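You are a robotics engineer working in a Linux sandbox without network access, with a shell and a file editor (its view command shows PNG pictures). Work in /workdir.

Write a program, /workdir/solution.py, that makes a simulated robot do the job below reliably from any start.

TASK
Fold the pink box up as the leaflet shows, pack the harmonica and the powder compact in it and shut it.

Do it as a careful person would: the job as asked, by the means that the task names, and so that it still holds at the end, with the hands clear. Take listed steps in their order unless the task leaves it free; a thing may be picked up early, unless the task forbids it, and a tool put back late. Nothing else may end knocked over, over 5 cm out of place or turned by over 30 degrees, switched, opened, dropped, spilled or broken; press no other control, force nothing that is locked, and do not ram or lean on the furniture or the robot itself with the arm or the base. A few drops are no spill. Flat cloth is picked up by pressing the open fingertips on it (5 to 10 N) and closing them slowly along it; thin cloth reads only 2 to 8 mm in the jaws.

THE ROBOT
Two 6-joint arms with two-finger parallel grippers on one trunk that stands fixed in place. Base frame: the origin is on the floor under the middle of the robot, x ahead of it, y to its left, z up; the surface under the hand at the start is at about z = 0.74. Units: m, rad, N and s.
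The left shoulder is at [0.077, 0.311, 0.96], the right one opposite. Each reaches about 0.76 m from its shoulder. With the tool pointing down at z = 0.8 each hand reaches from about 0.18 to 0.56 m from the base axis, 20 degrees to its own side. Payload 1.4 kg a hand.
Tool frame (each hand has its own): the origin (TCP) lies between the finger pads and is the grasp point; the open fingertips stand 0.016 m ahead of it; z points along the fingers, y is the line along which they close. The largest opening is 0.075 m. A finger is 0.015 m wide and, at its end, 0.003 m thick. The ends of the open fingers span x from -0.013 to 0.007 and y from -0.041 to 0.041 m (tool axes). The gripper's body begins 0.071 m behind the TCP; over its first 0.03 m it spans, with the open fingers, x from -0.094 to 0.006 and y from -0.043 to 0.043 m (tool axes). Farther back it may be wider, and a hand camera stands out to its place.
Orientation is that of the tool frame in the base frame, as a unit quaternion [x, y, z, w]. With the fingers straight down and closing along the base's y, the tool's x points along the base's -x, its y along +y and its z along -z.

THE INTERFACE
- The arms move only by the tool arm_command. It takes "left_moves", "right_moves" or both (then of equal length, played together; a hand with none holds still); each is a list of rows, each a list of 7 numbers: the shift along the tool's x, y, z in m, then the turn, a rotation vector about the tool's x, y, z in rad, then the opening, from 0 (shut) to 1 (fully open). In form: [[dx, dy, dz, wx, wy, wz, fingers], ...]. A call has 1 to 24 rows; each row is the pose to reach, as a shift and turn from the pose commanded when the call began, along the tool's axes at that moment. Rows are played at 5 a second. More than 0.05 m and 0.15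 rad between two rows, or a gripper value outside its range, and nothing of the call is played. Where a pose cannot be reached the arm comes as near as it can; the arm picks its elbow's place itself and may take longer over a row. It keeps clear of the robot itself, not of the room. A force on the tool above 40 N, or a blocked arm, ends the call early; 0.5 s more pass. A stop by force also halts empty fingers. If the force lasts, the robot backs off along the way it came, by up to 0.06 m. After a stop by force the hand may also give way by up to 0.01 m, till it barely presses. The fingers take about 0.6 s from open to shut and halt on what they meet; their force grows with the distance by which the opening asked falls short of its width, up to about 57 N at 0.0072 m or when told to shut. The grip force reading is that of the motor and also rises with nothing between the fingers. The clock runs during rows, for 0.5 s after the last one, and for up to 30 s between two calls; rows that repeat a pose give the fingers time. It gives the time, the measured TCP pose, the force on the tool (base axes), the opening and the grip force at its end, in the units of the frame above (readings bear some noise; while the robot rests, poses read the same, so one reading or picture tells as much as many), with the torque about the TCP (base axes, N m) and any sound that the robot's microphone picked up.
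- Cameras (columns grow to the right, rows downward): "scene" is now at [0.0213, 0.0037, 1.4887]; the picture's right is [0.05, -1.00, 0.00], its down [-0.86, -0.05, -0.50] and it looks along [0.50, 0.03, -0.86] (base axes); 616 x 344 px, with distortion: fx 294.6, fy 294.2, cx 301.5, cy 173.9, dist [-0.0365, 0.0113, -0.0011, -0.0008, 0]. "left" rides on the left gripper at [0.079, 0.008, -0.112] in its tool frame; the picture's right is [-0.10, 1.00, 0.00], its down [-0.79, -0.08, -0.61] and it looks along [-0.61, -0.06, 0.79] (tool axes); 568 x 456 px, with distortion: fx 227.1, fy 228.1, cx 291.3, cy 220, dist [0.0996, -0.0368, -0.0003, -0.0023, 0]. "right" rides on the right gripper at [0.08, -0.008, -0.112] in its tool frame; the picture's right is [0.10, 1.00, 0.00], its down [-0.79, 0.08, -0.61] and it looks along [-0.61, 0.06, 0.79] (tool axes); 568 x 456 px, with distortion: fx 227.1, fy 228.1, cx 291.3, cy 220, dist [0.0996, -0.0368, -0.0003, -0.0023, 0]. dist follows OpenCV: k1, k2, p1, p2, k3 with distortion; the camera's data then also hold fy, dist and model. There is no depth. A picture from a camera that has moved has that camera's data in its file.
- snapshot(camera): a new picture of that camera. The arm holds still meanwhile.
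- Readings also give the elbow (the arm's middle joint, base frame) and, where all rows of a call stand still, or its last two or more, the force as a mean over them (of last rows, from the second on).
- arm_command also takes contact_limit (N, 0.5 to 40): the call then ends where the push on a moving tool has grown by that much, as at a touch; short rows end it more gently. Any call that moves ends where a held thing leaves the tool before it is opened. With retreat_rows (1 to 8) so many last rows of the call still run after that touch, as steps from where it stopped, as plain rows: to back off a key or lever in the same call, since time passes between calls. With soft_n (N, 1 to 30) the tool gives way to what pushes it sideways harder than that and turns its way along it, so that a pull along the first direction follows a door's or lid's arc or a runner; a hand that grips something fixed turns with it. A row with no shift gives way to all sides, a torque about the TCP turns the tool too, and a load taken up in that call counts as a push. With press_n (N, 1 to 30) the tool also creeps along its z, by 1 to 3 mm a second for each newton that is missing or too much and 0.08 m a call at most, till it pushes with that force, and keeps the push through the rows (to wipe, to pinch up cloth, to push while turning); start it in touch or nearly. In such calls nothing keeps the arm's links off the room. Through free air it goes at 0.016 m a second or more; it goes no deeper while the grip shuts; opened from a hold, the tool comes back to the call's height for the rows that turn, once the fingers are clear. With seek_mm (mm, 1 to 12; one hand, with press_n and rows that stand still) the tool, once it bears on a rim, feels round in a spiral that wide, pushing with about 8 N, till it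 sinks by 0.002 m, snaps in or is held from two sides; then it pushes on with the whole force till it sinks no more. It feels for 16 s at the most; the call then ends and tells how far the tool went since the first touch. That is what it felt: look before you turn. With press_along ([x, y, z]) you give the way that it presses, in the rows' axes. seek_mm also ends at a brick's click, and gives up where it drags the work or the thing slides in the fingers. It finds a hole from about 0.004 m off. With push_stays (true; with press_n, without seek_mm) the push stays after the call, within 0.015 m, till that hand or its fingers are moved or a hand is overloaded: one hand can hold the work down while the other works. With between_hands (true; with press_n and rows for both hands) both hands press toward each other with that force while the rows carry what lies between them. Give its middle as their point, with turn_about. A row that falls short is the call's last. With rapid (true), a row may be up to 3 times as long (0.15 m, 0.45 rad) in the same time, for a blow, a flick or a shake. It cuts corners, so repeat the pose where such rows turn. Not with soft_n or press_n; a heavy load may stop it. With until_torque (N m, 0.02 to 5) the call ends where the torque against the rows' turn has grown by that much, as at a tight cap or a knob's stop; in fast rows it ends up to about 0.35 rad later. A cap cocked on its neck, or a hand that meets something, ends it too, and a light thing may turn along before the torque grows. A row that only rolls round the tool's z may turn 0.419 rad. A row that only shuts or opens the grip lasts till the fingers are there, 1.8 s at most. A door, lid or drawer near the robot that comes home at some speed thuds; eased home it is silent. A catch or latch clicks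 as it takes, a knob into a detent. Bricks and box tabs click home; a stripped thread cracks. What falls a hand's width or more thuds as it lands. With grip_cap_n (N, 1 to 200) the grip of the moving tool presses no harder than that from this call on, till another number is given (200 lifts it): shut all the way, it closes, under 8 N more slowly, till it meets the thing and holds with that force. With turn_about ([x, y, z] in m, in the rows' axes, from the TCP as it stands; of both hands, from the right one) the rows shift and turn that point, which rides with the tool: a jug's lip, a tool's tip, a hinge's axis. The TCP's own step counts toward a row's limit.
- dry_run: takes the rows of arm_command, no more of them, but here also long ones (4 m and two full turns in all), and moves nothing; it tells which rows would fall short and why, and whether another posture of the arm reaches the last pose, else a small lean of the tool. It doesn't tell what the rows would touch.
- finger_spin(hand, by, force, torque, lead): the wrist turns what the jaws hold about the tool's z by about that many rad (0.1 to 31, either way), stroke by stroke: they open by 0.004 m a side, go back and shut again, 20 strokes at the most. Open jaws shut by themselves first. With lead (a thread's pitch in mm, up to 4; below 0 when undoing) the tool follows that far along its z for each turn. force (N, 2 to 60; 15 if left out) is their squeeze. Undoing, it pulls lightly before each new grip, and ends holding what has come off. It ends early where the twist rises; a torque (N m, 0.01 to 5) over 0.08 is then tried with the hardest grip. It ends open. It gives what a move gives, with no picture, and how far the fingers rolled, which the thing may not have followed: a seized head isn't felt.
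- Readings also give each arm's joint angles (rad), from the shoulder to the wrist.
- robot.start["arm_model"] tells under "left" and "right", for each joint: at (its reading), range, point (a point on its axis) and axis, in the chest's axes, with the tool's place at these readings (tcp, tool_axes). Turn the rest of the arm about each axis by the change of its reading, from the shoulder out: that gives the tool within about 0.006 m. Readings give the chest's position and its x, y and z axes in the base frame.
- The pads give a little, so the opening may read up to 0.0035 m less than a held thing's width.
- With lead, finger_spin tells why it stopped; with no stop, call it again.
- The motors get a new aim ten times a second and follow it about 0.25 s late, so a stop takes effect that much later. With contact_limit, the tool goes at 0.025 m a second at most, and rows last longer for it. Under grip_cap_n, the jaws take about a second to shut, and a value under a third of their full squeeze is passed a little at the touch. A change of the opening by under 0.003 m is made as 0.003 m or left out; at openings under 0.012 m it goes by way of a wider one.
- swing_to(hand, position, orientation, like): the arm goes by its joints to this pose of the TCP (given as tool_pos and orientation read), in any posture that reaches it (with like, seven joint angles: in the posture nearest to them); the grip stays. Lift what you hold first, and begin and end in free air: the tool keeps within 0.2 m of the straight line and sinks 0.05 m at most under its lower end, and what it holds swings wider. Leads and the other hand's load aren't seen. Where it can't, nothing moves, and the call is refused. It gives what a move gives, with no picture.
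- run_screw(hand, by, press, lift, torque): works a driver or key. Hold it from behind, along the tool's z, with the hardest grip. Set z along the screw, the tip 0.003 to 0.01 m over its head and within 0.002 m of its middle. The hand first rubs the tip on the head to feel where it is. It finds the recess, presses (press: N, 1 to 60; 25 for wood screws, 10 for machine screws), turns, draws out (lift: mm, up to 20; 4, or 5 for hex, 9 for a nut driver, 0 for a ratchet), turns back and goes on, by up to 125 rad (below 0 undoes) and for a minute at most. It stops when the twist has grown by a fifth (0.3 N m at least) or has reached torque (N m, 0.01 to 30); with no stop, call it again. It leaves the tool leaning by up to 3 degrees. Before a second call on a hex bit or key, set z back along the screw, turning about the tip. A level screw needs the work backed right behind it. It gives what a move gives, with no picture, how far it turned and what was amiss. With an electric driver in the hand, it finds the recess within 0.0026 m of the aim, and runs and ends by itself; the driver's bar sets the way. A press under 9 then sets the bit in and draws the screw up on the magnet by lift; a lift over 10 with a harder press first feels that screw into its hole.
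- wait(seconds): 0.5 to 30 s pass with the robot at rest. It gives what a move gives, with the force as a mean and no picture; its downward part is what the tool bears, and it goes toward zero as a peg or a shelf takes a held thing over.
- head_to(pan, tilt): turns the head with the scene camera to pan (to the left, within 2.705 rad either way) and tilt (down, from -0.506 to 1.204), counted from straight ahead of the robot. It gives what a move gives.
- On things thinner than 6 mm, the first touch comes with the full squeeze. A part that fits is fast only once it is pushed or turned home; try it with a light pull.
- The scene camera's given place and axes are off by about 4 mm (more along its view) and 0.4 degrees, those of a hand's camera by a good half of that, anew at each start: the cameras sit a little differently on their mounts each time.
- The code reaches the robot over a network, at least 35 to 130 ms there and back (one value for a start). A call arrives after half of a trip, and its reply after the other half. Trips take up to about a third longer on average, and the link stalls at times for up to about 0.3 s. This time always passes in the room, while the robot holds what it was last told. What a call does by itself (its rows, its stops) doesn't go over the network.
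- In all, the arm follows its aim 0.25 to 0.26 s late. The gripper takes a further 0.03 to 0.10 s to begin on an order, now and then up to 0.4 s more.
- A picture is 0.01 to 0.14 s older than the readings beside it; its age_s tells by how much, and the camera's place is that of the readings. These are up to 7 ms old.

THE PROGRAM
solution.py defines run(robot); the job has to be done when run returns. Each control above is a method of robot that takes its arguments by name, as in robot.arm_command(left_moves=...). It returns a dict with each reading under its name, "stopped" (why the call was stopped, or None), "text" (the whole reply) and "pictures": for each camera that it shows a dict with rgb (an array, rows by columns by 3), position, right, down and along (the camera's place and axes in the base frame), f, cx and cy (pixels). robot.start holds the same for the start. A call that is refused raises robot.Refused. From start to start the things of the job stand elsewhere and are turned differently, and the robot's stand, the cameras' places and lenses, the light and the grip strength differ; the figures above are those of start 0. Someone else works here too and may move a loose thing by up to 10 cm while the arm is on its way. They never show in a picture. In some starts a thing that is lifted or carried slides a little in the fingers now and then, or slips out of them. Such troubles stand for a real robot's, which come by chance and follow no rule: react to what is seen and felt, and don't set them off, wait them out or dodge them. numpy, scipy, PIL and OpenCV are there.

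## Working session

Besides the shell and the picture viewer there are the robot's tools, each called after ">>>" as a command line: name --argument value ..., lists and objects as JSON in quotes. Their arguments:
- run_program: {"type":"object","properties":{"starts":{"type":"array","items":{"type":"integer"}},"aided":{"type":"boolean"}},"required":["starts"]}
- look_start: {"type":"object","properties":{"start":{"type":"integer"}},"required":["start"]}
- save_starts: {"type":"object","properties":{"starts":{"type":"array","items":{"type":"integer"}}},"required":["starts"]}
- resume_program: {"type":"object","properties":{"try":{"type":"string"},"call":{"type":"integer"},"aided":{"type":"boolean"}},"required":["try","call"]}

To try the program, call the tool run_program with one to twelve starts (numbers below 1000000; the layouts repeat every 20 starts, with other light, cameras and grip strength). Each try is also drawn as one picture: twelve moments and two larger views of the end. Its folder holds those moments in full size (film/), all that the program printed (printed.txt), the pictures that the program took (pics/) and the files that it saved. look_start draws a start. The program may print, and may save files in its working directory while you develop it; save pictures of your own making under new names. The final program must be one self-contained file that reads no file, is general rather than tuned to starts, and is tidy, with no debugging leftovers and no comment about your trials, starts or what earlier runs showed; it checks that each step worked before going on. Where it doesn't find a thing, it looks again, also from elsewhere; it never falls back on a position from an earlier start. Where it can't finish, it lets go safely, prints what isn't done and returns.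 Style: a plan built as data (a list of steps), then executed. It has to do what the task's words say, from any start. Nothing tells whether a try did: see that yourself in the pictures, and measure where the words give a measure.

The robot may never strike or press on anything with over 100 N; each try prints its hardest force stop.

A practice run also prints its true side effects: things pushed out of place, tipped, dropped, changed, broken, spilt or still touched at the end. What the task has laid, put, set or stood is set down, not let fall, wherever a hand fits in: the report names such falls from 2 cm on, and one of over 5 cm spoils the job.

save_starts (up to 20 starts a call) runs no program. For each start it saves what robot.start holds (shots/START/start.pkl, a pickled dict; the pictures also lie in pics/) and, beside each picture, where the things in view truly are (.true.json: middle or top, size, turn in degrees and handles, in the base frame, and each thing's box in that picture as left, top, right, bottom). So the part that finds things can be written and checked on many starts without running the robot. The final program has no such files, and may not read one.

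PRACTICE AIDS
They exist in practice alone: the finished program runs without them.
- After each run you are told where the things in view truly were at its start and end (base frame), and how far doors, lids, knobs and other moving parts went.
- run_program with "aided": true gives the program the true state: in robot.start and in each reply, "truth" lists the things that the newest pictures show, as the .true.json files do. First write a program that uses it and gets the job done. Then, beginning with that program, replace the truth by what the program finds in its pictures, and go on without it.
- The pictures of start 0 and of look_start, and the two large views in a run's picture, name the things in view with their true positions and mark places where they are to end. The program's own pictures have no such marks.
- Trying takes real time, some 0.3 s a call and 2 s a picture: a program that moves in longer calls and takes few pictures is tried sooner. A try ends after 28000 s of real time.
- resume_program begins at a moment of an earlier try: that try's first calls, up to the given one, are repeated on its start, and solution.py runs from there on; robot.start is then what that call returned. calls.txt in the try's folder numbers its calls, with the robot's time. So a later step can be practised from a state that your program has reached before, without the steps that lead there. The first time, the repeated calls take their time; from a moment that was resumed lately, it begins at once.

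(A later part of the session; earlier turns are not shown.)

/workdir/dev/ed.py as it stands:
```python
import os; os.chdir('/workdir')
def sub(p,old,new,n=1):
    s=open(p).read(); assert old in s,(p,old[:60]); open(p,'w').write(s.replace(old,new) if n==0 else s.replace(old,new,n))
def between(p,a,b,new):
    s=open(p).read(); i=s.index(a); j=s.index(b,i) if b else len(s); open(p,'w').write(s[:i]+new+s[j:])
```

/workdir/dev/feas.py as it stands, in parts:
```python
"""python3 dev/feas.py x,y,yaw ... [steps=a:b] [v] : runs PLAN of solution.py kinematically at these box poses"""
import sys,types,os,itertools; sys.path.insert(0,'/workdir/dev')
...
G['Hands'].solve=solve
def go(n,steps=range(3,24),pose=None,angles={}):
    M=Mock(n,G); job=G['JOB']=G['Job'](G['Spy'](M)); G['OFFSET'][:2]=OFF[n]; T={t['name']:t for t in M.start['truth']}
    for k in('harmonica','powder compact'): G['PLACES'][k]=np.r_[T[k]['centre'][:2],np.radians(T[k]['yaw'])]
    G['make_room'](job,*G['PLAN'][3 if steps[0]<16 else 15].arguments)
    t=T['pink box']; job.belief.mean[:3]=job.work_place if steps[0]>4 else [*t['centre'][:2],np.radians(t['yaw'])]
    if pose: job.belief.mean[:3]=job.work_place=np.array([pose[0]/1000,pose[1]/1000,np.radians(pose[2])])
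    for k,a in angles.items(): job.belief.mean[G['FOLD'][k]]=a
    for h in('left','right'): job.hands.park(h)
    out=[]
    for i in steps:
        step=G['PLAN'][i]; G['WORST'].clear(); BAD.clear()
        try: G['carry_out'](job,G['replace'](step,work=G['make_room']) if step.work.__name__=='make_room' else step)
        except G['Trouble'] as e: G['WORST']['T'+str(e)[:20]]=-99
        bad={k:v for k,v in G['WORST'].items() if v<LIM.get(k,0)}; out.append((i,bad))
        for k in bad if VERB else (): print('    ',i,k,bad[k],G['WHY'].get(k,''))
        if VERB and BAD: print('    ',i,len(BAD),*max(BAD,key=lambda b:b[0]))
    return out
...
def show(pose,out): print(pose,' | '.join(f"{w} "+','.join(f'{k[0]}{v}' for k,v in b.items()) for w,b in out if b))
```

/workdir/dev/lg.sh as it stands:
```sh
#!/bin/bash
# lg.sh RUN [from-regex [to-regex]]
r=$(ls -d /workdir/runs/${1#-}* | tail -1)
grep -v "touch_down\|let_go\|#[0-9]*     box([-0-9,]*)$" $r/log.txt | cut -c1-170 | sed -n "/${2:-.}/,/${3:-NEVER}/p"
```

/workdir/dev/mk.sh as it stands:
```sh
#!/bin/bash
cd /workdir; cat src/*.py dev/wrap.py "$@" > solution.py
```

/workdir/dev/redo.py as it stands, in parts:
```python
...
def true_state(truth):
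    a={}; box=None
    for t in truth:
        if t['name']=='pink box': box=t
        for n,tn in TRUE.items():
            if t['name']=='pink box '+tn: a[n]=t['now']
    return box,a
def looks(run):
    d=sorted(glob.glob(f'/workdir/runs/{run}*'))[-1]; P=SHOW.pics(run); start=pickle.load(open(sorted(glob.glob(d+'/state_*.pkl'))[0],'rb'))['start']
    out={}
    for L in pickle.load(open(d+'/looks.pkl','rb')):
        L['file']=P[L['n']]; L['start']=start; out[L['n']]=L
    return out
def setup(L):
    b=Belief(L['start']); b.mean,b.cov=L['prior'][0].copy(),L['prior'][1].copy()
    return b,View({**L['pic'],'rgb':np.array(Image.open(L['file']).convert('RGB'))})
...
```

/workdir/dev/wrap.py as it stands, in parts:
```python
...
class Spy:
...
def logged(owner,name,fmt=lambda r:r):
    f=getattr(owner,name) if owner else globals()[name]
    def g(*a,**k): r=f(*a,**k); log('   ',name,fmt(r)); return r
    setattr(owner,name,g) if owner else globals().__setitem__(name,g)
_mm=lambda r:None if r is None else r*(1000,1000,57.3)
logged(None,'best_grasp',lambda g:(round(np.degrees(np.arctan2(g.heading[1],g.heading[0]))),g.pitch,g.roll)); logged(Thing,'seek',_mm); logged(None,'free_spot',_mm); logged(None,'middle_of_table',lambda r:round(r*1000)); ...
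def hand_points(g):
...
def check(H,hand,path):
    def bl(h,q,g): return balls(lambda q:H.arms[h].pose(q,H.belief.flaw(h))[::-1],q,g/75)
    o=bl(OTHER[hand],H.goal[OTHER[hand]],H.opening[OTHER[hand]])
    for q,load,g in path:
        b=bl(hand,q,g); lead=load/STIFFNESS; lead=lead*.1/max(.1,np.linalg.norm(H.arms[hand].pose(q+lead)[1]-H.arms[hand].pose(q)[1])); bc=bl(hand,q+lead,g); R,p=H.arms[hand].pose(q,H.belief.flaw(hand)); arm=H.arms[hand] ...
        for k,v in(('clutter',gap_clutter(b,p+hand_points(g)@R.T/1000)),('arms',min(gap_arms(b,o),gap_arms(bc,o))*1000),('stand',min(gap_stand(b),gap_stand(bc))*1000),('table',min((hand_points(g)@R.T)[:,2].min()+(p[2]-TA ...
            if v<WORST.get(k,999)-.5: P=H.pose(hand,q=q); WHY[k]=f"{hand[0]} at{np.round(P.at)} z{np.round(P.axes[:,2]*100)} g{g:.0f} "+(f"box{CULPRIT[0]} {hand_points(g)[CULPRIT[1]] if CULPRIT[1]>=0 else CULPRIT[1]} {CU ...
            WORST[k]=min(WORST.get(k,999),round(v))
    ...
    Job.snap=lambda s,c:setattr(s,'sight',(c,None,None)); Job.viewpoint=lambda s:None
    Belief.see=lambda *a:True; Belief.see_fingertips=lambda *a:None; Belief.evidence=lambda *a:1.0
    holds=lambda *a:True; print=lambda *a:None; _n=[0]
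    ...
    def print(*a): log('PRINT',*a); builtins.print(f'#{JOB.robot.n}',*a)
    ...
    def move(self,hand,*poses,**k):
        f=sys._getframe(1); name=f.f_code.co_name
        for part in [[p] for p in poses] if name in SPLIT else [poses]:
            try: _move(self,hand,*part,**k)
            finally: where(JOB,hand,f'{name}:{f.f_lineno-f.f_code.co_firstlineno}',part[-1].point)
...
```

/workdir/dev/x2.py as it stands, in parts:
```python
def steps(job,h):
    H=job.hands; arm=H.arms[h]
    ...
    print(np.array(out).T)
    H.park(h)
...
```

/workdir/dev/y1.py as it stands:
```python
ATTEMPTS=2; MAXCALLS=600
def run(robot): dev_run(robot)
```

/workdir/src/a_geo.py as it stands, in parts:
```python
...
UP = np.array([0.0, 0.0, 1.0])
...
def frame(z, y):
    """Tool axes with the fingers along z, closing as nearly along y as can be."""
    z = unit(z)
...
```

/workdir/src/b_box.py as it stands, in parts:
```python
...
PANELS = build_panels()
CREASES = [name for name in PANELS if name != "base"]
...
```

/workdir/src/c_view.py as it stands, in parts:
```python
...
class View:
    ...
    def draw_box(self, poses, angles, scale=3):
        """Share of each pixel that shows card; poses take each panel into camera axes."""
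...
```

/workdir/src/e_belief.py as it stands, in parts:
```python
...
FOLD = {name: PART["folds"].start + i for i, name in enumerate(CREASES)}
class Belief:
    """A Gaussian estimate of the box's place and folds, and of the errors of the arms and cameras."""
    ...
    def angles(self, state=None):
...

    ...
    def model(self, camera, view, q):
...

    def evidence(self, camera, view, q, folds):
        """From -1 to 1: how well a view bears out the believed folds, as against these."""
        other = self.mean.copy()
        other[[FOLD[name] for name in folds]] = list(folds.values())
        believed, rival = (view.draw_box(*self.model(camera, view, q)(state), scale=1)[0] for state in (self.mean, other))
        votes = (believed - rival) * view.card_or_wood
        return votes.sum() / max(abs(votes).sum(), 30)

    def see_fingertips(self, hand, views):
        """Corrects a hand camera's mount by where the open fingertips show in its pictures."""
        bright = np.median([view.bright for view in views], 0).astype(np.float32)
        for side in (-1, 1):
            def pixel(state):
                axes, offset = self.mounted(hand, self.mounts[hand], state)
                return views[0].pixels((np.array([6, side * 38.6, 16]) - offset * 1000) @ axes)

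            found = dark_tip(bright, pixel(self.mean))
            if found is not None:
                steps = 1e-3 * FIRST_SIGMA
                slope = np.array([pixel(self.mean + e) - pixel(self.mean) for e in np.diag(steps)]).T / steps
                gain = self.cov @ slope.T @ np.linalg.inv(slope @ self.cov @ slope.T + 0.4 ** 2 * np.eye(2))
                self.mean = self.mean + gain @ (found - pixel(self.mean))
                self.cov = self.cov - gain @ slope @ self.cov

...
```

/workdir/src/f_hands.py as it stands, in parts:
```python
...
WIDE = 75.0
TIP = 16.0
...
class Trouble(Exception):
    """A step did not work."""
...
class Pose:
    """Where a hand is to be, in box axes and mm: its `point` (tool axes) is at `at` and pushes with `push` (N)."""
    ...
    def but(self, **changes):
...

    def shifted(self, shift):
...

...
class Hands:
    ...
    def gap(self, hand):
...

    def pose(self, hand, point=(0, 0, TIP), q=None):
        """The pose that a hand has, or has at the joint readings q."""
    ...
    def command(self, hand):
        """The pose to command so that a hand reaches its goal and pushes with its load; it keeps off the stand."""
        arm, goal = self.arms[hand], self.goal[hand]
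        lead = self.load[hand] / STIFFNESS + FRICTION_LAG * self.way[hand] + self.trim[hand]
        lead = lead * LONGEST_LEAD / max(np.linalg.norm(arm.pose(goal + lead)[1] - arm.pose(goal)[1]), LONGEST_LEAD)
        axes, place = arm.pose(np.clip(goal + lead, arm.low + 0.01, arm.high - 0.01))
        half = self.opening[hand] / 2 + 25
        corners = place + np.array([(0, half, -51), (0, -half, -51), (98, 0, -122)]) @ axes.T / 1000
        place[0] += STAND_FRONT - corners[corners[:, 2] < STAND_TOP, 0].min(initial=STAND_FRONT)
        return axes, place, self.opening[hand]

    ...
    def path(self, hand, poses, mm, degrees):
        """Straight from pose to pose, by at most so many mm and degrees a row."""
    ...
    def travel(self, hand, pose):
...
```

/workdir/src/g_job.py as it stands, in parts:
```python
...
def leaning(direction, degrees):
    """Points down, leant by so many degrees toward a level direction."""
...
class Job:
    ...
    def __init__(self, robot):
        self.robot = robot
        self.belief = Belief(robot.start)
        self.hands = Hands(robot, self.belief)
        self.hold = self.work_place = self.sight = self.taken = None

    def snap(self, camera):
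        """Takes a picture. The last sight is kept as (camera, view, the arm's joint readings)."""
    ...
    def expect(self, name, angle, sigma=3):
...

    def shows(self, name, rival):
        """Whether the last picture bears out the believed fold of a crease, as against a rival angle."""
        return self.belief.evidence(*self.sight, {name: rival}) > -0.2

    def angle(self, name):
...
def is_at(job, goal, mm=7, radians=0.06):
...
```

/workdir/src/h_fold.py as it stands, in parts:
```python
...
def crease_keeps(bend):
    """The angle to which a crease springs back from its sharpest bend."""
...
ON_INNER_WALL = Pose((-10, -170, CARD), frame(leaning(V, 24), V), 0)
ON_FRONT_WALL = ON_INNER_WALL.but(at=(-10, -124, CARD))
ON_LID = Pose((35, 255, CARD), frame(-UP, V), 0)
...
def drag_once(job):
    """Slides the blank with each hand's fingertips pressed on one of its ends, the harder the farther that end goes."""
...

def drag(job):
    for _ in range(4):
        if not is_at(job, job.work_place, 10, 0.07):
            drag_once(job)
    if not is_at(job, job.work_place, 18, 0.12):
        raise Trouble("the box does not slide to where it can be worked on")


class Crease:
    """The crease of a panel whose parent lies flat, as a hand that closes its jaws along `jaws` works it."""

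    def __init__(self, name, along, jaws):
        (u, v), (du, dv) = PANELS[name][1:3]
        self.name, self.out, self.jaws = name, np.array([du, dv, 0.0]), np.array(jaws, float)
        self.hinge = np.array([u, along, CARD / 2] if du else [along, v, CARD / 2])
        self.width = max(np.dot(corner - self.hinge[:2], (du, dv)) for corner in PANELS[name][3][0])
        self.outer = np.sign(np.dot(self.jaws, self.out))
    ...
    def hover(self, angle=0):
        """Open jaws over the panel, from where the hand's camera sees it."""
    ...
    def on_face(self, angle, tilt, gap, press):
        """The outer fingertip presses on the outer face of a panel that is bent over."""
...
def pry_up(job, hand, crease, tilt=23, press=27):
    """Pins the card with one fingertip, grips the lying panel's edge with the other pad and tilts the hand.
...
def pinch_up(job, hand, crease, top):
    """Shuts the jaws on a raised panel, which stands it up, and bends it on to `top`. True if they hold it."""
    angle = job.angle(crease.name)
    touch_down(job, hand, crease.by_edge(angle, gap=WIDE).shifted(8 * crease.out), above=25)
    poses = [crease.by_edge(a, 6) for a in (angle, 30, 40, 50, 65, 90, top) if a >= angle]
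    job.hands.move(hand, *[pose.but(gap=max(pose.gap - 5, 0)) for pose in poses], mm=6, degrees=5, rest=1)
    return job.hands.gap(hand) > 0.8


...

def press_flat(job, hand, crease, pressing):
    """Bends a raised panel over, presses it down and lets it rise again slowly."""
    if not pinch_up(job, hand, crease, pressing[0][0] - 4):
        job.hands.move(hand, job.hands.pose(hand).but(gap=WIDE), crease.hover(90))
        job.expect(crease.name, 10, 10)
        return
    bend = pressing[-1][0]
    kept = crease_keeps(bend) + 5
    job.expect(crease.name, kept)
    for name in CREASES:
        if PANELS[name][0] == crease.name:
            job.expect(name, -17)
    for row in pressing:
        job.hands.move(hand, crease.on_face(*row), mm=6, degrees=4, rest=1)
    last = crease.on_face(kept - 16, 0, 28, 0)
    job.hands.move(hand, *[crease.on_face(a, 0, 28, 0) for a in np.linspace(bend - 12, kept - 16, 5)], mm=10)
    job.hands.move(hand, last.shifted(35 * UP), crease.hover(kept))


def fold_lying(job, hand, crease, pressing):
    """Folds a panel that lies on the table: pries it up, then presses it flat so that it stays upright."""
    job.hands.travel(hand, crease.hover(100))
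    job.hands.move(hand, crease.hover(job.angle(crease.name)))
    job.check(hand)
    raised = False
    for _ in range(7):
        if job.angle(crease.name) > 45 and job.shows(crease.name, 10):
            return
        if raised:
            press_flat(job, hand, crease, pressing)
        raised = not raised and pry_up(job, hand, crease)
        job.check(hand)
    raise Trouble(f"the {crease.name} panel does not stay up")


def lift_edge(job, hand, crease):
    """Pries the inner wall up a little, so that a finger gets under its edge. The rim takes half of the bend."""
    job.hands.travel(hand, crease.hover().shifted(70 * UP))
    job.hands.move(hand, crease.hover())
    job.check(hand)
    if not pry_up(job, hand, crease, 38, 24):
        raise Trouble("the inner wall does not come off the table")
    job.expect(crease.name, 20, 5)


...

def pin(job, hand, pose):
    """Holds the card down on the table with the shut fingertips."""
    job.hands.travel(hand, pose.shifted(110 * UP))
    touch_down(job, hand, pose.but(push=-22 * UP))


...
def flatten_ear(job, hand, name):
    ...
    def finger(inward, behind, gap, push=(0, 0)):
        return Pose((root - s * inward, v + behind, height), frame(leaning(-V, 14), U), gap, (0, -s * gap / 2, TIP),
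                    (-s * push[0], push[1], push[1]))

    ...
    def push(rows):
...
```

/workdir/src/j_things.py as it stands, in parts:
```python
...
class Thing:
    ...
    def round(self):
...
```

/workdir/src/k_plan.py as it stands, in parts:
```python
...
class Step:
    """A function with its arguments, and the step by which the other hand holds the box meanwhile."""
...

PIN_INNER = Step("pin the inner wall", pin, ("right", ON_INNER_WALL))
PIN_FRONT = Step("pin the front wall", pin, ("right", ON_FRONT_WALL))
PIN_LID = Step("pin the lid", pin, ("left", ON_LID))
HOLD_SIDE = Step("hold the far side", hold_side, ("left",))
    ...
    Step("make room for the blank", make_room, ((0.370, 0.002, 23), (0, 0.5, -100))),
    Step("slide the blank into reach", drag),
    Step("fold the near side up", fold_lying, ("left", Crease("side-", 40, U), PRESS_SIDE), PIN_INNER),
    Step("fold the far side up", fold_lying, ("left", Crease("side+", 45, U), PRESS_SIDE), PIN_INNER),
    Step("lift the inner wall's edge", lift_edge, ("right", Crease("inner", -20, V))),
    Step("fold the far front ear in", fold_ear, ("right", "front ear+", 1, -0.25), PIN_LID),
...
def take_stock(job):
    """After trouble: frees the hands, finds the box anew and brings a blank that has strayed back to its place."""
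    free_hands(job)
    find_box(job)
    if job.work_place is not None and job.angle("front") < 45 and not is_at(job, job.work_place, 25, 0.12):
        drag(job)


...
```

```bash
cd /workdir; dev/lg.sh 083_start21 "== 10" | sed -E 's/ o \[[^]]*\]//; s/ +/ /g' | cut -c1-200 | head -30; grep -h "meet" runs/08*/log.txt | cut -c1-200 | head; cat > /tmp/f.py <<'E'
import sys; sys.path.insert(0,'/workdir/dev')
from feas import *
G['MAXCALLS']=1e9
for p in ((355,-12,27),(355,20,20),(350,80,8),(385,-20,27)): show(p,go(1,range(5,15),p))
E
OMP_NUM_THREADS=1 python3 /tmp/f.py v 2>&1 | cut -c1-150 | grep -v clutter
```

```text
== 10 fold the near back ear in @193 t=310.8
#202 flatten_ear:11 l at [-116 119 80] off [-1 -1 -1] F [0 0 3] gap 0.0 g42
#203 l(97, 156) box(355,-8,26) err[-1.9 -4.7 -0.4] inner=23/27
 #204 ! left hand out of reach, approached as far as the arm can: row 4 (row 4: the arm would meet the robot's body; short by 0.003 m and 0.0 rad)
 #205 swing_to left [-0. -0. 0.]
#205 flatten_ear:13 l at [-88 118 48] off [0 0 0] F [-1 1 1] gap 0.0 g42
PRINT Trouble while trying to fold the near back ear in: the left arm was stopped: a pose is out of reach
 #207 ! left hand out of reach, approached as far as the arm can: row 1 (row 1: the arm would meet the robot's body; short by 0.028 m and 0.017 rad)
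 REFUSED swing_to it found no way there; nothing moved
PRINT Trouble while trying to fold the near back ear in: the left arm was stopped: a pose is out of reach
PRINT GAVE UP 10
#214 final box(370,-9,25)
  #67 ! left hand out of reach, approached as far as the arm can: row 8 (row 8: the arm would meet the robot's body; short by 0.017 m and 0.07 rad)
  #83 ! left hand out of reach, approached as far as the arm can: row 8 (row 8: the arm would meet the robot's body; short by 0.016 m and 0.07 rad)
  #204 ! left hand out of reach, approached as far as the arm can: row 4 (row 4: the arm would meet the robot's body; short by 0.003 m and 0.0 rad)
  #207 ! left hand out of reach, approached as far as the arm can: row 1 (row 1: the arm would meet the robot's body; short by 0.028 m and 0.017 rad)
     5 stand -7 l at[-110.   40.    1.] z[   5.   -0. -100.] g75 15
     10 stand -5 l at[-115.  119.   36.] z[ -0. -24. -97.] g0 -5
(355, -12, 27) 5 s-7 | 10 s-5
     5 stand -14 l at[-110.   40.    1.] z[   5.   -0. -100.] g75 11
(355, 20, 20) 5 s-14
     5 stand -25 l at[-110.   40.    1.] z[   5.   -0. -100.] g75 7
     9 high -20 
     9 miss -20 
     9 8 20 r [ -89. -110.  128.] [0.06, 0.19, -0.98] [0.62, 0.13, 2.15, 0.74, 1.34, 2.03]
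     13 arms 9 r at[-38. -63.  12.] z[  -0.   -0. -100.] g32 
(350, 80, 8) 5 s-25 | 8 c4 | 9 h-20,m-20 | 10 c-10 | 13 a9
     8 1 7 r [  89. -110.  128.] [-0.07, 0.24, -0.97] [0.45, 1.07, 0.58, 1.51, 1.33, -1.74]
     12 1 6 r [ -38. -210.  112.] [0.0, 0.67, -0.74] [-0.0, 0.97, 0.98, 1.51, 0.93, -0.56]
     13 miss -4 
     13 3 6 r [ -38. -196.   96.] [-0.0, 0.71, -0.71] [-0.05, 1.13, 0.9, 1.51, 0.91, -0.64]
(385, -20, 27) 13 m-4
```

```bash
cd /workdir; python3 - <<'E'
exec(open('dev/ed.py').read())
between('src/e_belief.py','    def evidence(self','    def see_fingertips','''    def silhouette(self, camera, view, q, name, angle):
        """The pixels that the box would cover with one crease folded to this angle."""
        state = self.mean.copy()
        state[FOLD[name]] = angle
        return view.draw_box(*self.model(camera, view, q)(state), scale=1)[0]

    def evidence(self, camera, view, q, name, rival):
        """From -1 to 1: how well a view bears out the believed fold of a crease, as against a rival angle."""
        believed, other = (self.silhouette(camera, view, q, name, angle) for angle in (self.mean[FOLD[name]], rival))
        votes = (believed - other) * view.card_or_wood
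        return votes.sum() / max(abs(votes).sum(), 30)

    def likeliest_fold(self, camera, view, q, name):
        return max(range(-16, 100, 6), key=lambda angle: (self.silhouette(camera, view, q, name, angle) * view.card_or_wood).sum())

''')
sub('src/g_job.py','self.belief.evidence(*self.sight, {name: rival})','self.belief.evidence(*self.sight, name, rival)')
E
cat dev/redo.py | head -30
```

```text
"""offline replay of looks: from redo import *; for L in looks(run): ..."""
import sys,glob,pickle,types,os; sys.path.insert(0,'/workdir/dev')
from PIL import Image
import show as SHOW
M=types.ModuleType('sol'); sys.modules['sol']=M; G=M.__dict__
exec(''.join(open(f).read() for f in sorted(glob.glob('/workdir/src/*.py'))),G); globals().update({k:v for k,v in G.items() if k[0]!='_'})
np.set_printoptions(precision=1,suppress=True,linewidth=200,legacy='1.25')
TRUE={'side+':'right side','side-':'left side','front ear+':'right front ear','front ear-':'left front ear','back ear+':'right back ear','back ear-':'left back ear','front':'front wall','rim':'wall top','inner':'inner wall','back':'back wall','lid':'lid','flap':'lid flap','wing+':'right lid wing','wing-':'left lid wing'}
def true_state(truth):
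    a={}; box=None
    for t in truth:
        if t['name']=='pink box': box=t
        for n,tn in TRUE.items():
            if t['name']=='pink box '+tn: a[n]=t['now']
    return box,a
def looks(run):
    d=sorted(glob.glob(f'/workdir/runs/{run}*'))[-1]; P=SHOW.pics(run); start=pickle.load(open(sorted(glob.glob(d+'/state_*.pkl'))[0],'rb'))['start']
    out={}
    for L in pickle.load(open(d+'/looks.pkl','rb')):
        L['file']=P[L['n']]; L['start']=start; out[L['n']]=L
    return out
def setup(L):
    b=Belief(L['start']); b.mean,b.cov=L['prior'][0].copy(),L['prior'][1].copy()
    return b,View({**L['pic'],'rgb':np.array(Image.open(L['file']).convert('RGB'))})
def overlay(b,view,L,out):
    im=np.clip(view.rgb,0,255).astype(np.uint8).copy(); poses,angles=b.model(L['camera'],view,L['q'])(b.mean)
    cover=view.draw_box(poses,angles)[0]; im=cv2.resize(im,None,fx=2,fy=2); e=cv2.Canny(cv2.resize((cover*255).astype(np.uint8),None,fx=2,fy=2),80,160)>0; im[e]=(0,255,255)
    for p in view.match_edges(poses,angles,3)[1]: cv2.circle(im,tuple(np.round(p*2+.5).astype(int)),2,(0,0,255),-1)
    Image.fromarray(im).save(out)
```

```bash
cd /workdir; cat > /tmp/lf.py <<'E'
import sys,re; sys.path.insert(0,'/workdir/dev')
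from redo import *
N={5:'side-',6:'side+',7:'inner',8:'front ear+',9:'front ear-',10:'back ear-',11:'back ear+',16:'wing-',17:'wing+',18:'flap'}
from collections import defaultdict
R=defaultdict(list)
for run in ('083_start30','083_start32','081_start3','081_start7','083_start24'):
    log=open(glob.glob(f'/workdir/runs/{run}/log.txt')[0]).read(); S=[(int(n),int(i)) for i,n in re.findall(r'== (\d+) .*@(\d+)',log)]
    for n,L in looks(run).items():
        st=max([i for m,i in S if m<n])
        if st in N and L['camera']!='scene':
            b,v=setup(L); t=true_state(L['truth'])[1].get(N[st])
            if t is not None: R[st,L['camera']].append((round(t),b.likeliest_fold(L['camera'],v,L['q'],N[st])))
for k in sorted(R): print(k,N[k[0]],' '.join(f'{a}>{b}' for a,b in sorted(R[k])))
E
OMP_NUM_THREADS=1 python3 /tmp/lf.py
```

```text
(5, 'left') side- 0>8 0>8 0>8 0>8 0>20 12>14 13>14 13>14 13>14 14>14 85>98 86>86 86>92 86>92 87>92
(6, 'left') side+ 0>8 0>8 0>8 0>8 0>8 12>8 12>8 13>8 13>8 14>8 22>26 23>8 85>86 86>92 86>98 87>92 87>98
(7, 'right') inner 0>-16 0>-4 0>-4 0>2 0>2 15>26
(8, 'right') front ear+ -17>-16 -16>-16 -15>38 -12>44 -9>38 84>92 84>92 84>92 85>92 86>92
(9, 'right') front ear- -17>92 -15>-4 -15>-4 -15>92 -12>-16 86>98 86>98 86>98 87>98 87>98
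(10, 'left') back ear- -17>-16 -16>-16 -15>-16 -15>-16 -12>-16 90>56 91>44 91>56 91>68 91>80
(11, 'left') back ear+ -17>-4 -16>-16 -15>-4 -12>2 -9>-4 91>44 91>80 91>86 91>86 91>92
(16, 'left') wing- 0>-4 0>2 0>2 0>8 17>20 17>20 17>20 18>20 98>92 98>98 99>92 99>92
(17, 'left') wing+ 0>-16 0>-4 0>2 1>2 16>14 16>26 20>26 21>32 97>92 98>86 99>92 99>92
(18, 'left') flap 1>2 1>2 1>8 1>20 17>14 17>14 17>14 18>20 73>80 75>80 75>80 77>80
```

```bash
cd /workdir; python3 - <<'E'
exec(open('dev/ed.py').read())
p='src/h_fold.py'
sub(p,'''mm=6, degrees=5, rest=1)
    return job.hands.gap(hand) > 0.8''','''mm=6, degrees=5, rest=1,
                   grip_cap_n=22)
    return job.hands.gap(hand) > 0.8''')
between(p,'def press_flat','def lift_edge','''def press_flat(job, hand, crease, pressing):
    """Bends a raised panel over, presses it down and lets it rise again slowly. False if the jaws missed it."""
    if not pinch_up(job, hand, crease, pressing[0][0] - 4):
        job.hands.move(hand, job.hands.pose(hand).but(gap=WIDE), crease.hover(90), grip_cap_n=200)
        return False
    bend = pressing[-1][0]
    kept = crease_keeps(bend) + 5
    for row in pressing:
        job.hands.move(hand, crease.on_face(*row), mm=6, degrees=4, rest=1, grip_cap_n=200)
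    last = crease.on_face(kept - 16, 0, 28, 0)
    job.hands.move(hand, *[crease.on_face(a, 0, 28, 0) for a in np.linspace(bend - 12, kept - 16, 5)], mm=10)
    job.hands.move(hand, last.shifted(35 * UP), crease.hover(kept))
    job.expect(crease.name, kept)
    for name in CREASES:
        if PANELS[name][0] == crease.name:
            job.expect(name, -17)
    return True


def fold_lying(job, hand, crease, pressing):
    """Folds a panel that lies on the table: pries it up, then presses it flat so that it stays upright."""
    job.hands.travel(hand, crease.hover(100))
    for _ in range(4):
        job.hands.move(hand, crease.hover(100 if crease.name in job.touched else 0))
        if crease.name in job.touched:
            job.measure(hand, crease.name)
        job.touched.add(crease.name)
        job.check(hand)
        if job.angle(crease.name) < 24:
            if not pry_up(job, hand, crease):
                continue
            job.check(hand)
        if press_flat(job, hand, crease, pressing):
            job.check(hand)
            if job.shows(crease.name, 10):
                return
    raise Trouble(f"the {crease.name} panel does not stay up")


''')
sub(p,'pry_up(job, hand, crease, 38, 24)','pry_up(job, hand, crease, 38, 22)')
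sub(p,'''"""Pries the inner wall up a little, so that a finger gets under its edge. The rim takes half of the bend."""''','''"""Pries the inner wall up a little, so that a finger gets under its edge."""''')
sub(p,'''def pin(job, hand, pose):''','''def pin(job, hand, pose, press):''')
sub(p,'pose.but(push=-22 * UP))','pose.but(push=-press * UP))')
sub(p,'''        return Pose((root - s * inward, v + behind, height), frame(leaning(-V, 14), U), gap, (0, -s * gap / 2, TIP),
                    (-s * push[0], push[1], push[1]))''','''        axes = frame(leaning(-V, 14) + 0.008 * max(4 - inward, 0) * s * U, U)
        return Pose((root - s * inward, v + behind, height), axes, gap, (0, -s * gap / 2, TIP), (-s * push[0], push[1], push[1]))''')
between(p,'def drag(job):','class Crease','''def drag(job, mm):
    """Slides the blank to its work place, unless it lies within so many mm of it."""
    for _ in range(4):
        if not is_at(job, job.work_place, mm, 0.007 * mm):
            drag_once(job)
    if not is_at(job, job.work_place, 18, 0.12):
        raise Trouble("the box does not slide to where it can be worked on")


''')
p='src/g_job.py'
sub(p,'''        self.hold = self.work_place = self.sight = self.taken = None
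''','''        self.hold = self.work_place = self.sight = self.taken = None
        self.touched = set()
''')
sub(p,'''    def shows(self''','''    def measure(self, camera, name):
        """Looks how far a crease is folded that may stand at any angle."""
        self.snap(camera)
        self.expect(name, self.belief.likeliest_fold(*self.sight, name), 8)

    def shows(self''')
p='src/f_hands.py'
sub(p,'[(0, half, -51), (0, -half, -51), (98, 0, -122)]','[(0, half, -51), (0, -half, -51), (-8, 43, -70), (-8, -43, -70), (98, 0, -122)]')
p='src/k_plan.py'
sub(p,'("right", ON_INNER_WALL)','("right", ON_INNER_WALL, 17)')
sub(p,'("right", ON_FRONT_WALL)','("right", ON_FRONT_WALL, 22)')
sub(p,'("left", ON_LID)','("left", ON_LID, 22)')
sub(p,'Step("slide the blank into reach", drag),','Step("slide the blank into reach", drag, (10,)),')
sub(p,'''    Step("lift the inner wall's edge"''','''    Step("keep the blank in reach", drag, (14,)),
    Step("lift the inner wall's edge"''')
sub(p,'''job.angle("front") < 45 and not is_at(job, job.work_place, 25, 0.12):
        drag(job)''','''job.angle("front") < 10:
        drag(job, 14)''')
sub('dev/feas.py','range(3,24)','range(3,25)'); sub('dev/feas.py','3 if steps[0]<16 else 15','3 if steps[0]<17 else 16')
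sub('dev/wrap.py',"Belief.evidence=lambda *a:1.0","Belief.evidence=lambda *a:1.0; Belief.likeliest_fold=lambda *a:0")
sub('dev/wrap.py',"logged(Belief,'evidence'","logged(Belief,'likeliest_fold'); logged(Belief,'evidence'")
E
dev/mk.sh dev/y1.py; cat > /tmp/f.py <<'E'
import sys; sys.path.insert(0,'/workdir/dev')
from feas import *
G['MAXCALLS']=1e9
for p in ((355,-12,27),): show(p,go(1,range(5,16),p))
for n in (0,3,7): show(n,go(n,range(3,25)))
E
OMP_NUM_THREADS=1 python3 /tmp/f.py 2>&1 | cut -c1-250
```

```text
(355, -12, 27) 5 s-7
0 21 m-38,h-49 | 22 m-102,h-106
3 14 m-5 | 17 m-6 | 19 c15 | 20 a12 | 21 m-24,c16,h-34 | 22 m-93,h-95 | 23 c14
7 5 c14,s-7 | 7 c14 | 10 m-12 | 13 c-11 | 14 c-7,a12 | 21 m-11,h-22 | 22 m-105,h-109
```

```bash
cd /workdir; for r in 079_start8 081_start3 081_start7 083_start30 083_start32; do tail -5 runs/$r/log.txt | cut -c1-170 | grep -v PRINT; done; cat > /tmp/lf.py <<'E'
import sys,re; sys.path.insert(0,'/workdir/dev')
from redo import *
for run in ('083_start30','083_start32','081_start3','081_start7'):
    Ls=looks(run); L=Ls[max(Ls)]; b,v=setup(L); b.mean=L['mean']; a=b.angles()
    print(run,round(a['back']),round(a['lid']),[round(b.evidence('scene',v,None,'lid',r),2) for r in (45,60,70,78)],b.likeliest_fold('scene',v,None,'lid'), [round(b.evidence('scene',v,None,'flap',r),2) for r in (30,60)])
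E
OMP_NUM_THREADS=1 python3 /tmp/lf.py; python3 dev/show.py 083_start30 $(grep snapshot runs/083_start30/calls.txt | tail -1 | awk '{print $1}')
```

```text
#466 shut_lid:25 l at [ 17 -32 122] off [ 2  0 -2] F [-1  0 -2] gap 0.0 g30
#469 s(131, 194) box(371,-65,-4) err[-3.2 -0.8  0. ] flap=88/88
== end @469 t=789.0
#470 final box(371,-65,-4)
#429 shut_lid:25 l at [ 15 -31 119] off [ 0  2 -5] F [-3  3 -2] gap 0.0 g44
#432 s(183, 233) box(374,-136,-3) err[-7.1 -3.7 -0.5] rim=83/85 flap=87/88 harm[ 374. -109.  752.]y178 powd[ 372. -163.  751.]y-34
== end @432 t=765.5
#433 final box(374,-136,-3)
#410 shut_lid:25 l at [ 14 -33 122] off [-1  0 -2] F [-1  0 -2] gap 0.0 g28
#413 s(148, 202) box(366,20,-2) err[-1.  -6.8 -1.1] back=88/87 rim=80/85 harm[363.  49. 752.]y-4 powd[366.  -9. 751.]y-10
== end @413 t=720.5
#414 final box(366,20,-2)
#421 shut_lid:25 l at [ 14 -31 120] off [-1  2 -4] o [0 0 0] F [ 1  0 -2] gap 0.0 g27
#424 s(175, 158) box(370,-76,-4) err[-0.3 -3.6 -0.2] rim=82/88 inner=97/92 flap=88/88 harm[368. -48. 752.]y-3 powd[ 366. -100.  751.]y23
== end @424 t=714.0
#425 final box(370,-76,-4)
#450 shut_lid:25 l at [ 15 -32 120] off [ 0  1 -4] o [0 0 0] F [ 0  0 -3] gap 0.0 g27
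#453 s(141, 192) box(370,-100,-4) err[-2.1 -1.6  0.3] rim=82/88 inner=98/92 flap=88/88 harm[369. -70. 752.]y-4 powd[ 367. -124.  751.]y-2
== end @453 t=790.2
#454 final box(370,-100,-4)
083_start30 88 90 [1.0, 1.0, 1.0, 1.0] 92 [1.0, 1.0]
083_start32 87 90 [1.0, 1.0, 1.0, 1.0] 92 [1.0, 1.0]
081_start3 87 90 [0.97, 0.96, 0.93, 0.86] 86 [1.0, 0.87]
081_start7 87 89 [1.0, 1.0, 1.0, 1.0] 92 [1.0, 1.0]
```

View /workdir/v/a.png

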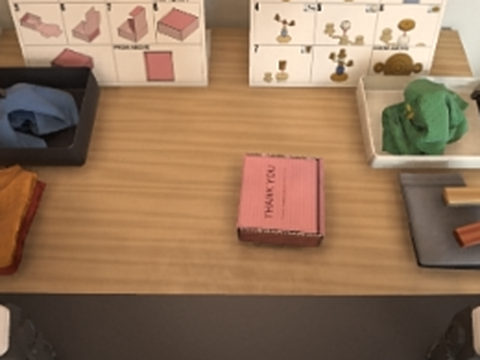

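```bash
cd /workdir && wc -l src/*.py && cat src/k_plan.py && cat src/i_lid.py
```

```text
   47 src/a_geo.py
   78 src/b_box.py
  181 src/c_view.py
   59 src/d_arm.py
  138 src/e_belief.py
  219 src/f_hands.py
  113 src/g_job.py
  409 src/h_fold.py
  115 src/i_lid.py
  314 src/j_things.py
  102 src/k_plan.py
 1775 total


# ---------------------------------------------------------------- the plan

@dataclass(frozen=True, eq=False)
class Step:
    """A function with its arguments, and the step by which the other hand holds the box meanwhile."""
    goal: str
    work: object
    arguments: tuple = ()
    hold: object = None


PIN_INNER = Step("pin the inner wall", pin, ("right", ON_INNER_WALL, 17))
PIN_FRONT = Step("pin the front wall", pin, ("right", ON_FRONT_WALL, 22))
PIN_LID = Step("pin the lid", pin, ("left", ON_LID, 22))
HOLD_SIDE = Step("hold the far side", hold_side, ("left",))
HOLD_FRONT = Step("hold the front wall", hold_front, ("right",))

PLAN = [
    Step("find the box", find_box),
    Step("calibrate the left arm", calibrate, ("left",)),
    Step("calibrate the right arm", calibrate, ("right",)),
    Step("make room for the blank", make_room, ((0.370, 0.002, 23), (0, 0.5, -100))),
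    Step("slide the blank into reach", drag, (10,)),
    Step("fold the near side up", fold_lying, ("left", Crease("side-", 40, U), PRESS_SIDE), PIN_INNER),
    Step("fold the far side up", fold_lying, ("left", Crease("side+", 45, U), PRESS_SIDE), PIN_INNER),
    Step("keep the blank in reach", drag, (14,)),
    Step("lift the inner wall's edge", lift_edge, ("right", Crease("inner", -20, V))),
    Step("fold the far front ear in", fold_ear, ("right", "front ear+", 1, -0.25), PIN_LID),
    Step("fold the near front ear in", fold_ear, ("right", "front ear-", 1, -0.2), PIN_LID),
    Step("fold the near back ear in", flatten_ear, ("left", "back ear-"), PIN_FRONT),
    Step("fold the far back ear in", flatten_ear, ("left", "back ear+"), PIN_FRONT),
    Step("fold the front wall up", raise_front, ("right",), HOLD_SIDE),
    Step("roll the inner wall in", roll_in, ("right",), HOLD_SIDE),
    Step("press the tabs home", seat_tabs, ("right",), HOLD_SIDE),
    Step("make room for the lid", make_room, ((0.372, -0.09, -5), (0, 0.77, 0))),
    Step("fold the near wing", fold_lying, ("left", Crease("wing-", 226, U), PRESS_WING), HOLD_FRONT),
    Step("fold the far wing", fold_lying, ("left", Crease("wing+", 226, U), PRESS_WING), HOLD_FRONT),
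    Step("fold the flap", fold_lying, ("left", Crease("flap", -40, V), PRESS_FLAP), HOLD_FRONT),
    Step("raise the back wall and the lid", raise_lid, ("left",), HOLD_FRONT),
    Step("pack the harmonica", pack, (HARMONICA,)),
    Step("pack the powder compact", pack, (COMPACT,)),
    Step("tip the lid over", tip_lid, ("left",), HOLD_FRONT),
    Step("shut the lid", shut_lid, ("left",), HOLD_FRONT),
]
ATTEMPTS = 3


def free_hands(job):
    """Lays down what is held and takes both hands off the box, the working one first."""
    put_back(job)
    holder = job.hold.arguments[0] if job.hold else "left"
    job.hold = None
    for hand in (OTHER[holder], holder):
        let_go(job, hand)


def carry_out(job, step):
    """Takes the hold that a step asks for, unless the other hand has it already, and does the step."""
    if step.hold is not job.hold or step.hold is None:
        free_hands(job)
        if step.hold:
            step.hold.work(job, *step.hold.arguments)
            job.hold = step.hold
    step.work(job, *step.arguments)


def take_stock(job):
    """After trouble: frees the hands, finds the box anew and brings a blank that has strayed back to its place."""
    free_hands(job)
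    find_box(job)
    if job.work_place is not None and job.angle("front") < 10:
        drag(job, 14)


def achieve(job, step):
    for attempt in range(ATTEMPTS):
        try:
            if attempt:
                take_stock(job)
            carry_out(job, step)
            return True
        except (Trouble, job.robot.Refused) as trouble:
            print(f"Trouble while trying to {step.goal}: {trouble}")
    return False


def withdraw(job):
    for _ in range(ATTEMPTS):
        try:
            return free_hands(job)
        except (Trouble, job.robot.Refused) as trouble:
            print(f"Trouble while letting go: {trouble}")


def run(robot):
    job, steps = Job(robot), list(PLAN)
    while steps and achieve(job, steps[0]):
        steps.pop(0)
    withdraw(job)
    print("Not done: " + "; ".join(step.goal for step in steps) if steps else "The box is folded, packed and shut.")


# ---------------------------------------------------------------- the lid

def front_grip(gap=0.0, press=0.0):
    """Astride the double front wall; the push bears on the floor of the box."""
    return Pose((30, -33, 28), frame(-UP, V), gap, (0, 40, TIP), -press * UP)


def hold_front(job, hand):
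    """Pinches the double front wall and presses the box onto the table."""
    around = front_grip(gap=50)
    job.hands.travel(hand, around.shifted(120 * UP))
    job.hands.move(hand, around.shifted(60 * UP))
    job.check(hand)
    job.hands.move(hand, around, mm=14)
    job.hands.move(hand, front_grip(), rest=2)
    if not 6 < job.hands.gap(hand) < 13:
        raise Trouble("the jaws missed the front wall")
    if not is_at(job, job.work_place, 12):
        slide_held(job, hand)
    job.hands.move(hand, job.hands.pose(hand, front_grip().point, job.hands.goal[hand]).but(push=-18 * UP))


def slide_held(job, hand):
    """Slides the box to its work place by the wall that a hand holds."""
    grip = job.hands.pose(hand, front_grip().point).but(gap=0)
    job.hands.move(hand, grip, carried(grip, *way_to(job, job.work_place)), mm=10, degrees=2.5, rest=1)
    job.belief.reset(PART["box"], job.work_place, (0.01, 0.01, 0.08))
    if not job.look("scene", 16):
        raise Trouble("the box did not follow the hand")


def raise_lid(job, hand):
    """Lifts the back wall and the lid by a wing, which turns between the lightly shut jaws."""
    def grip(back, gap=0.0, lift=0.0):
        angles = {**job.belief.angles(), "back": back, "lid": 0.03 * back, "wing-": 97}
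        slant = np.radians(0.95 * back)
        pose = on_panel(angles, "wing-", (-115, 205), (np.cos(slant), -np.sin(slant)), 1, gap)
        return pose.but(push=lift * leaning(-V, 165 - back))

    job.hands.travel(hand, grip(0, 40).shifted(80 * UP))
    job.hands.move(hand, grip(0, 40).shifted(35 * UP))
    job.check(hand)
    job.hands.move(hand, grip(0, 40), mm=14)
    job.hands.move(hand, grip(0), rest=4, grip_cap_n=16)
    job.hands.move(hand, *[grip(back, 0, 2.5) for back in range(0, 65, 16)], mm=14, rest=1)
    held = job.hands.gap(hand) > 0.8
    job.hands.move(hand, grip(50, 0, 1), grip(32), mm=14)
    job.hands.move(hand, grip(32, 30), back_off(grip(32, 30), 70), mm=14, grip_cap_n=200)
    if not held:
        raise Trouble("the wing slipped from the jaws")
    job.expect("back", 18, 4)
    job.hands.park(hand)
    job.check("scene")


def on_lid(back, lid, lean, ahead=0.0, down=0.0):
    """The shut fingertips on the lid's outer face, pushing toward the front and down."""
    R, t = panel_poses({**dict.fromkeys(CREASES, 0), "back": back, "lid": lid})["lid"]
    return Pose(R @ (15, 246, -1.5) + t, frame(leaning(-V, lean), V), 0, push=-ahead * V - down * UP)


def tip_lid(job, hand):
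    """Pushes the back wall upright and the lid over, till the wings are about to go in."""
    def at_edge(back, lean, clear=0.0):
        R, t = panel_poses({**dict.fromkeys(CREASES, 0), "back": back})["lid"]
        return Pose(R @ (15, 282 + clear, 0) + t, frame(leaning(-V, lean), V), 0, (0, -10, TIP - 22))

    back = job.angle("back")
    job.hands.travel(hand, at_edge(back, 22, 35).shifted(80 * UP))
    job.hands.move(hand, at_edge(back, 22, 0).shifted(35 * V), at_edge(back, 30), mm=14)
    job.hands.move(hand, at_edge(back + 12, 38), at_edge(45, 48), mm=14)
    job.hands.move(hand, on_lid(60, 3, 55, 0.8, -0.5), on_lid(75, 4, 55, 1.2, -0.3), on_lid(90, 9, 55, 1.6, 0),
                   on_lid(90, 20, 52, 1.8, 0.3), on_lid(90, 28, 50, 1.6, 0.5), mm=14, rest=1)


def brace(lean, gap, height, ahead=1.3):
    """The outer fingertip against the front wall, the inner one clear of it."""
    return Pose((30, -78, height), frame(leaning(V, lean), V), gap, (0, -gap / 2, TIP), ahead * V)


def shut_lid(job, hand):
    """Lowers the lid while the other hand braces the box and tucks the flap in, and presses it home."""
    hands, helper, braced = job.hands, OTHER[hand], brace(55, 27, 47)
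    hands.move(helper, brace(0, 10, 28).but(gap=0))
    hands.move(helper, brace(0, 10, 28), brace(0, 22, 34), brace(10, 27, 45), braced, mm=6, degrees=5)
    halfway = on_lid(90, 50, 48, 1.6, 2)
    hands.move(hand, on_lid(90, 37, 50, 2.1, 1.6), halfway, mm=6, rest=1)
    sag = hands.pose(hand).at - halfway.at
    slid = (hands.pose(helper, braced.point).at - braced.at) * V

    def lowered(lid, lean, ahead, down):
        pose = on_lid(90, lid, lean, ahead, down)
        return pose.but(at=pose.at + slid - sag * UP)

    tuck = Pose(slid + (25, -55, 90), braced.axes, 0, push=1.5 * V)
    hands.move(hand, lowered(56, 47, 1.2, 2.2), mm=6)
    hands.move(helper, back_off(braced, 44), tuck.shifted(-50 * V), mm=10)
    hands.move(hand, lowered(64, 46, 1.1, 2.4), mm=6, rest=1)
    hands.move(helper, tuck, mm=5, rest=1)
    hands.move(hand, lowered(69, 45, 1.3, 2.7), mm=5)
    hands.move(helper, tuck.but(at=tuck.at - (0, 3, 14)), mm=5)
    hands.move(hand, lowered(76, 44, 1.5, 3), mm=5, rest=1)
    hands.move(helper, tuck.shifted((0, -55, 0)))
    hands.move(hand, lowered(88, 40, 1.5, 4), mm=5, rest=1)
    hands.move(hand, on_lid(90, 90, 40, 2, 12), rest=2)
    hands.move(hand, on_lid(90, 90, 40), on_lid(90, 90, 40).shifted(60 * UP), mm=8)
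    hands.park(helper)
    hands.park(hand)
    job.hold = None
    for name, angle, sigma in (("back", 88, 2), ("lid", 88, 8), ("flap", 88, 1)):
        job.expect(name, angle, sigma)
    job.belief.loosen(PART["box"], (0.008, 0.015, 0.05))
    job.check("scene")
```

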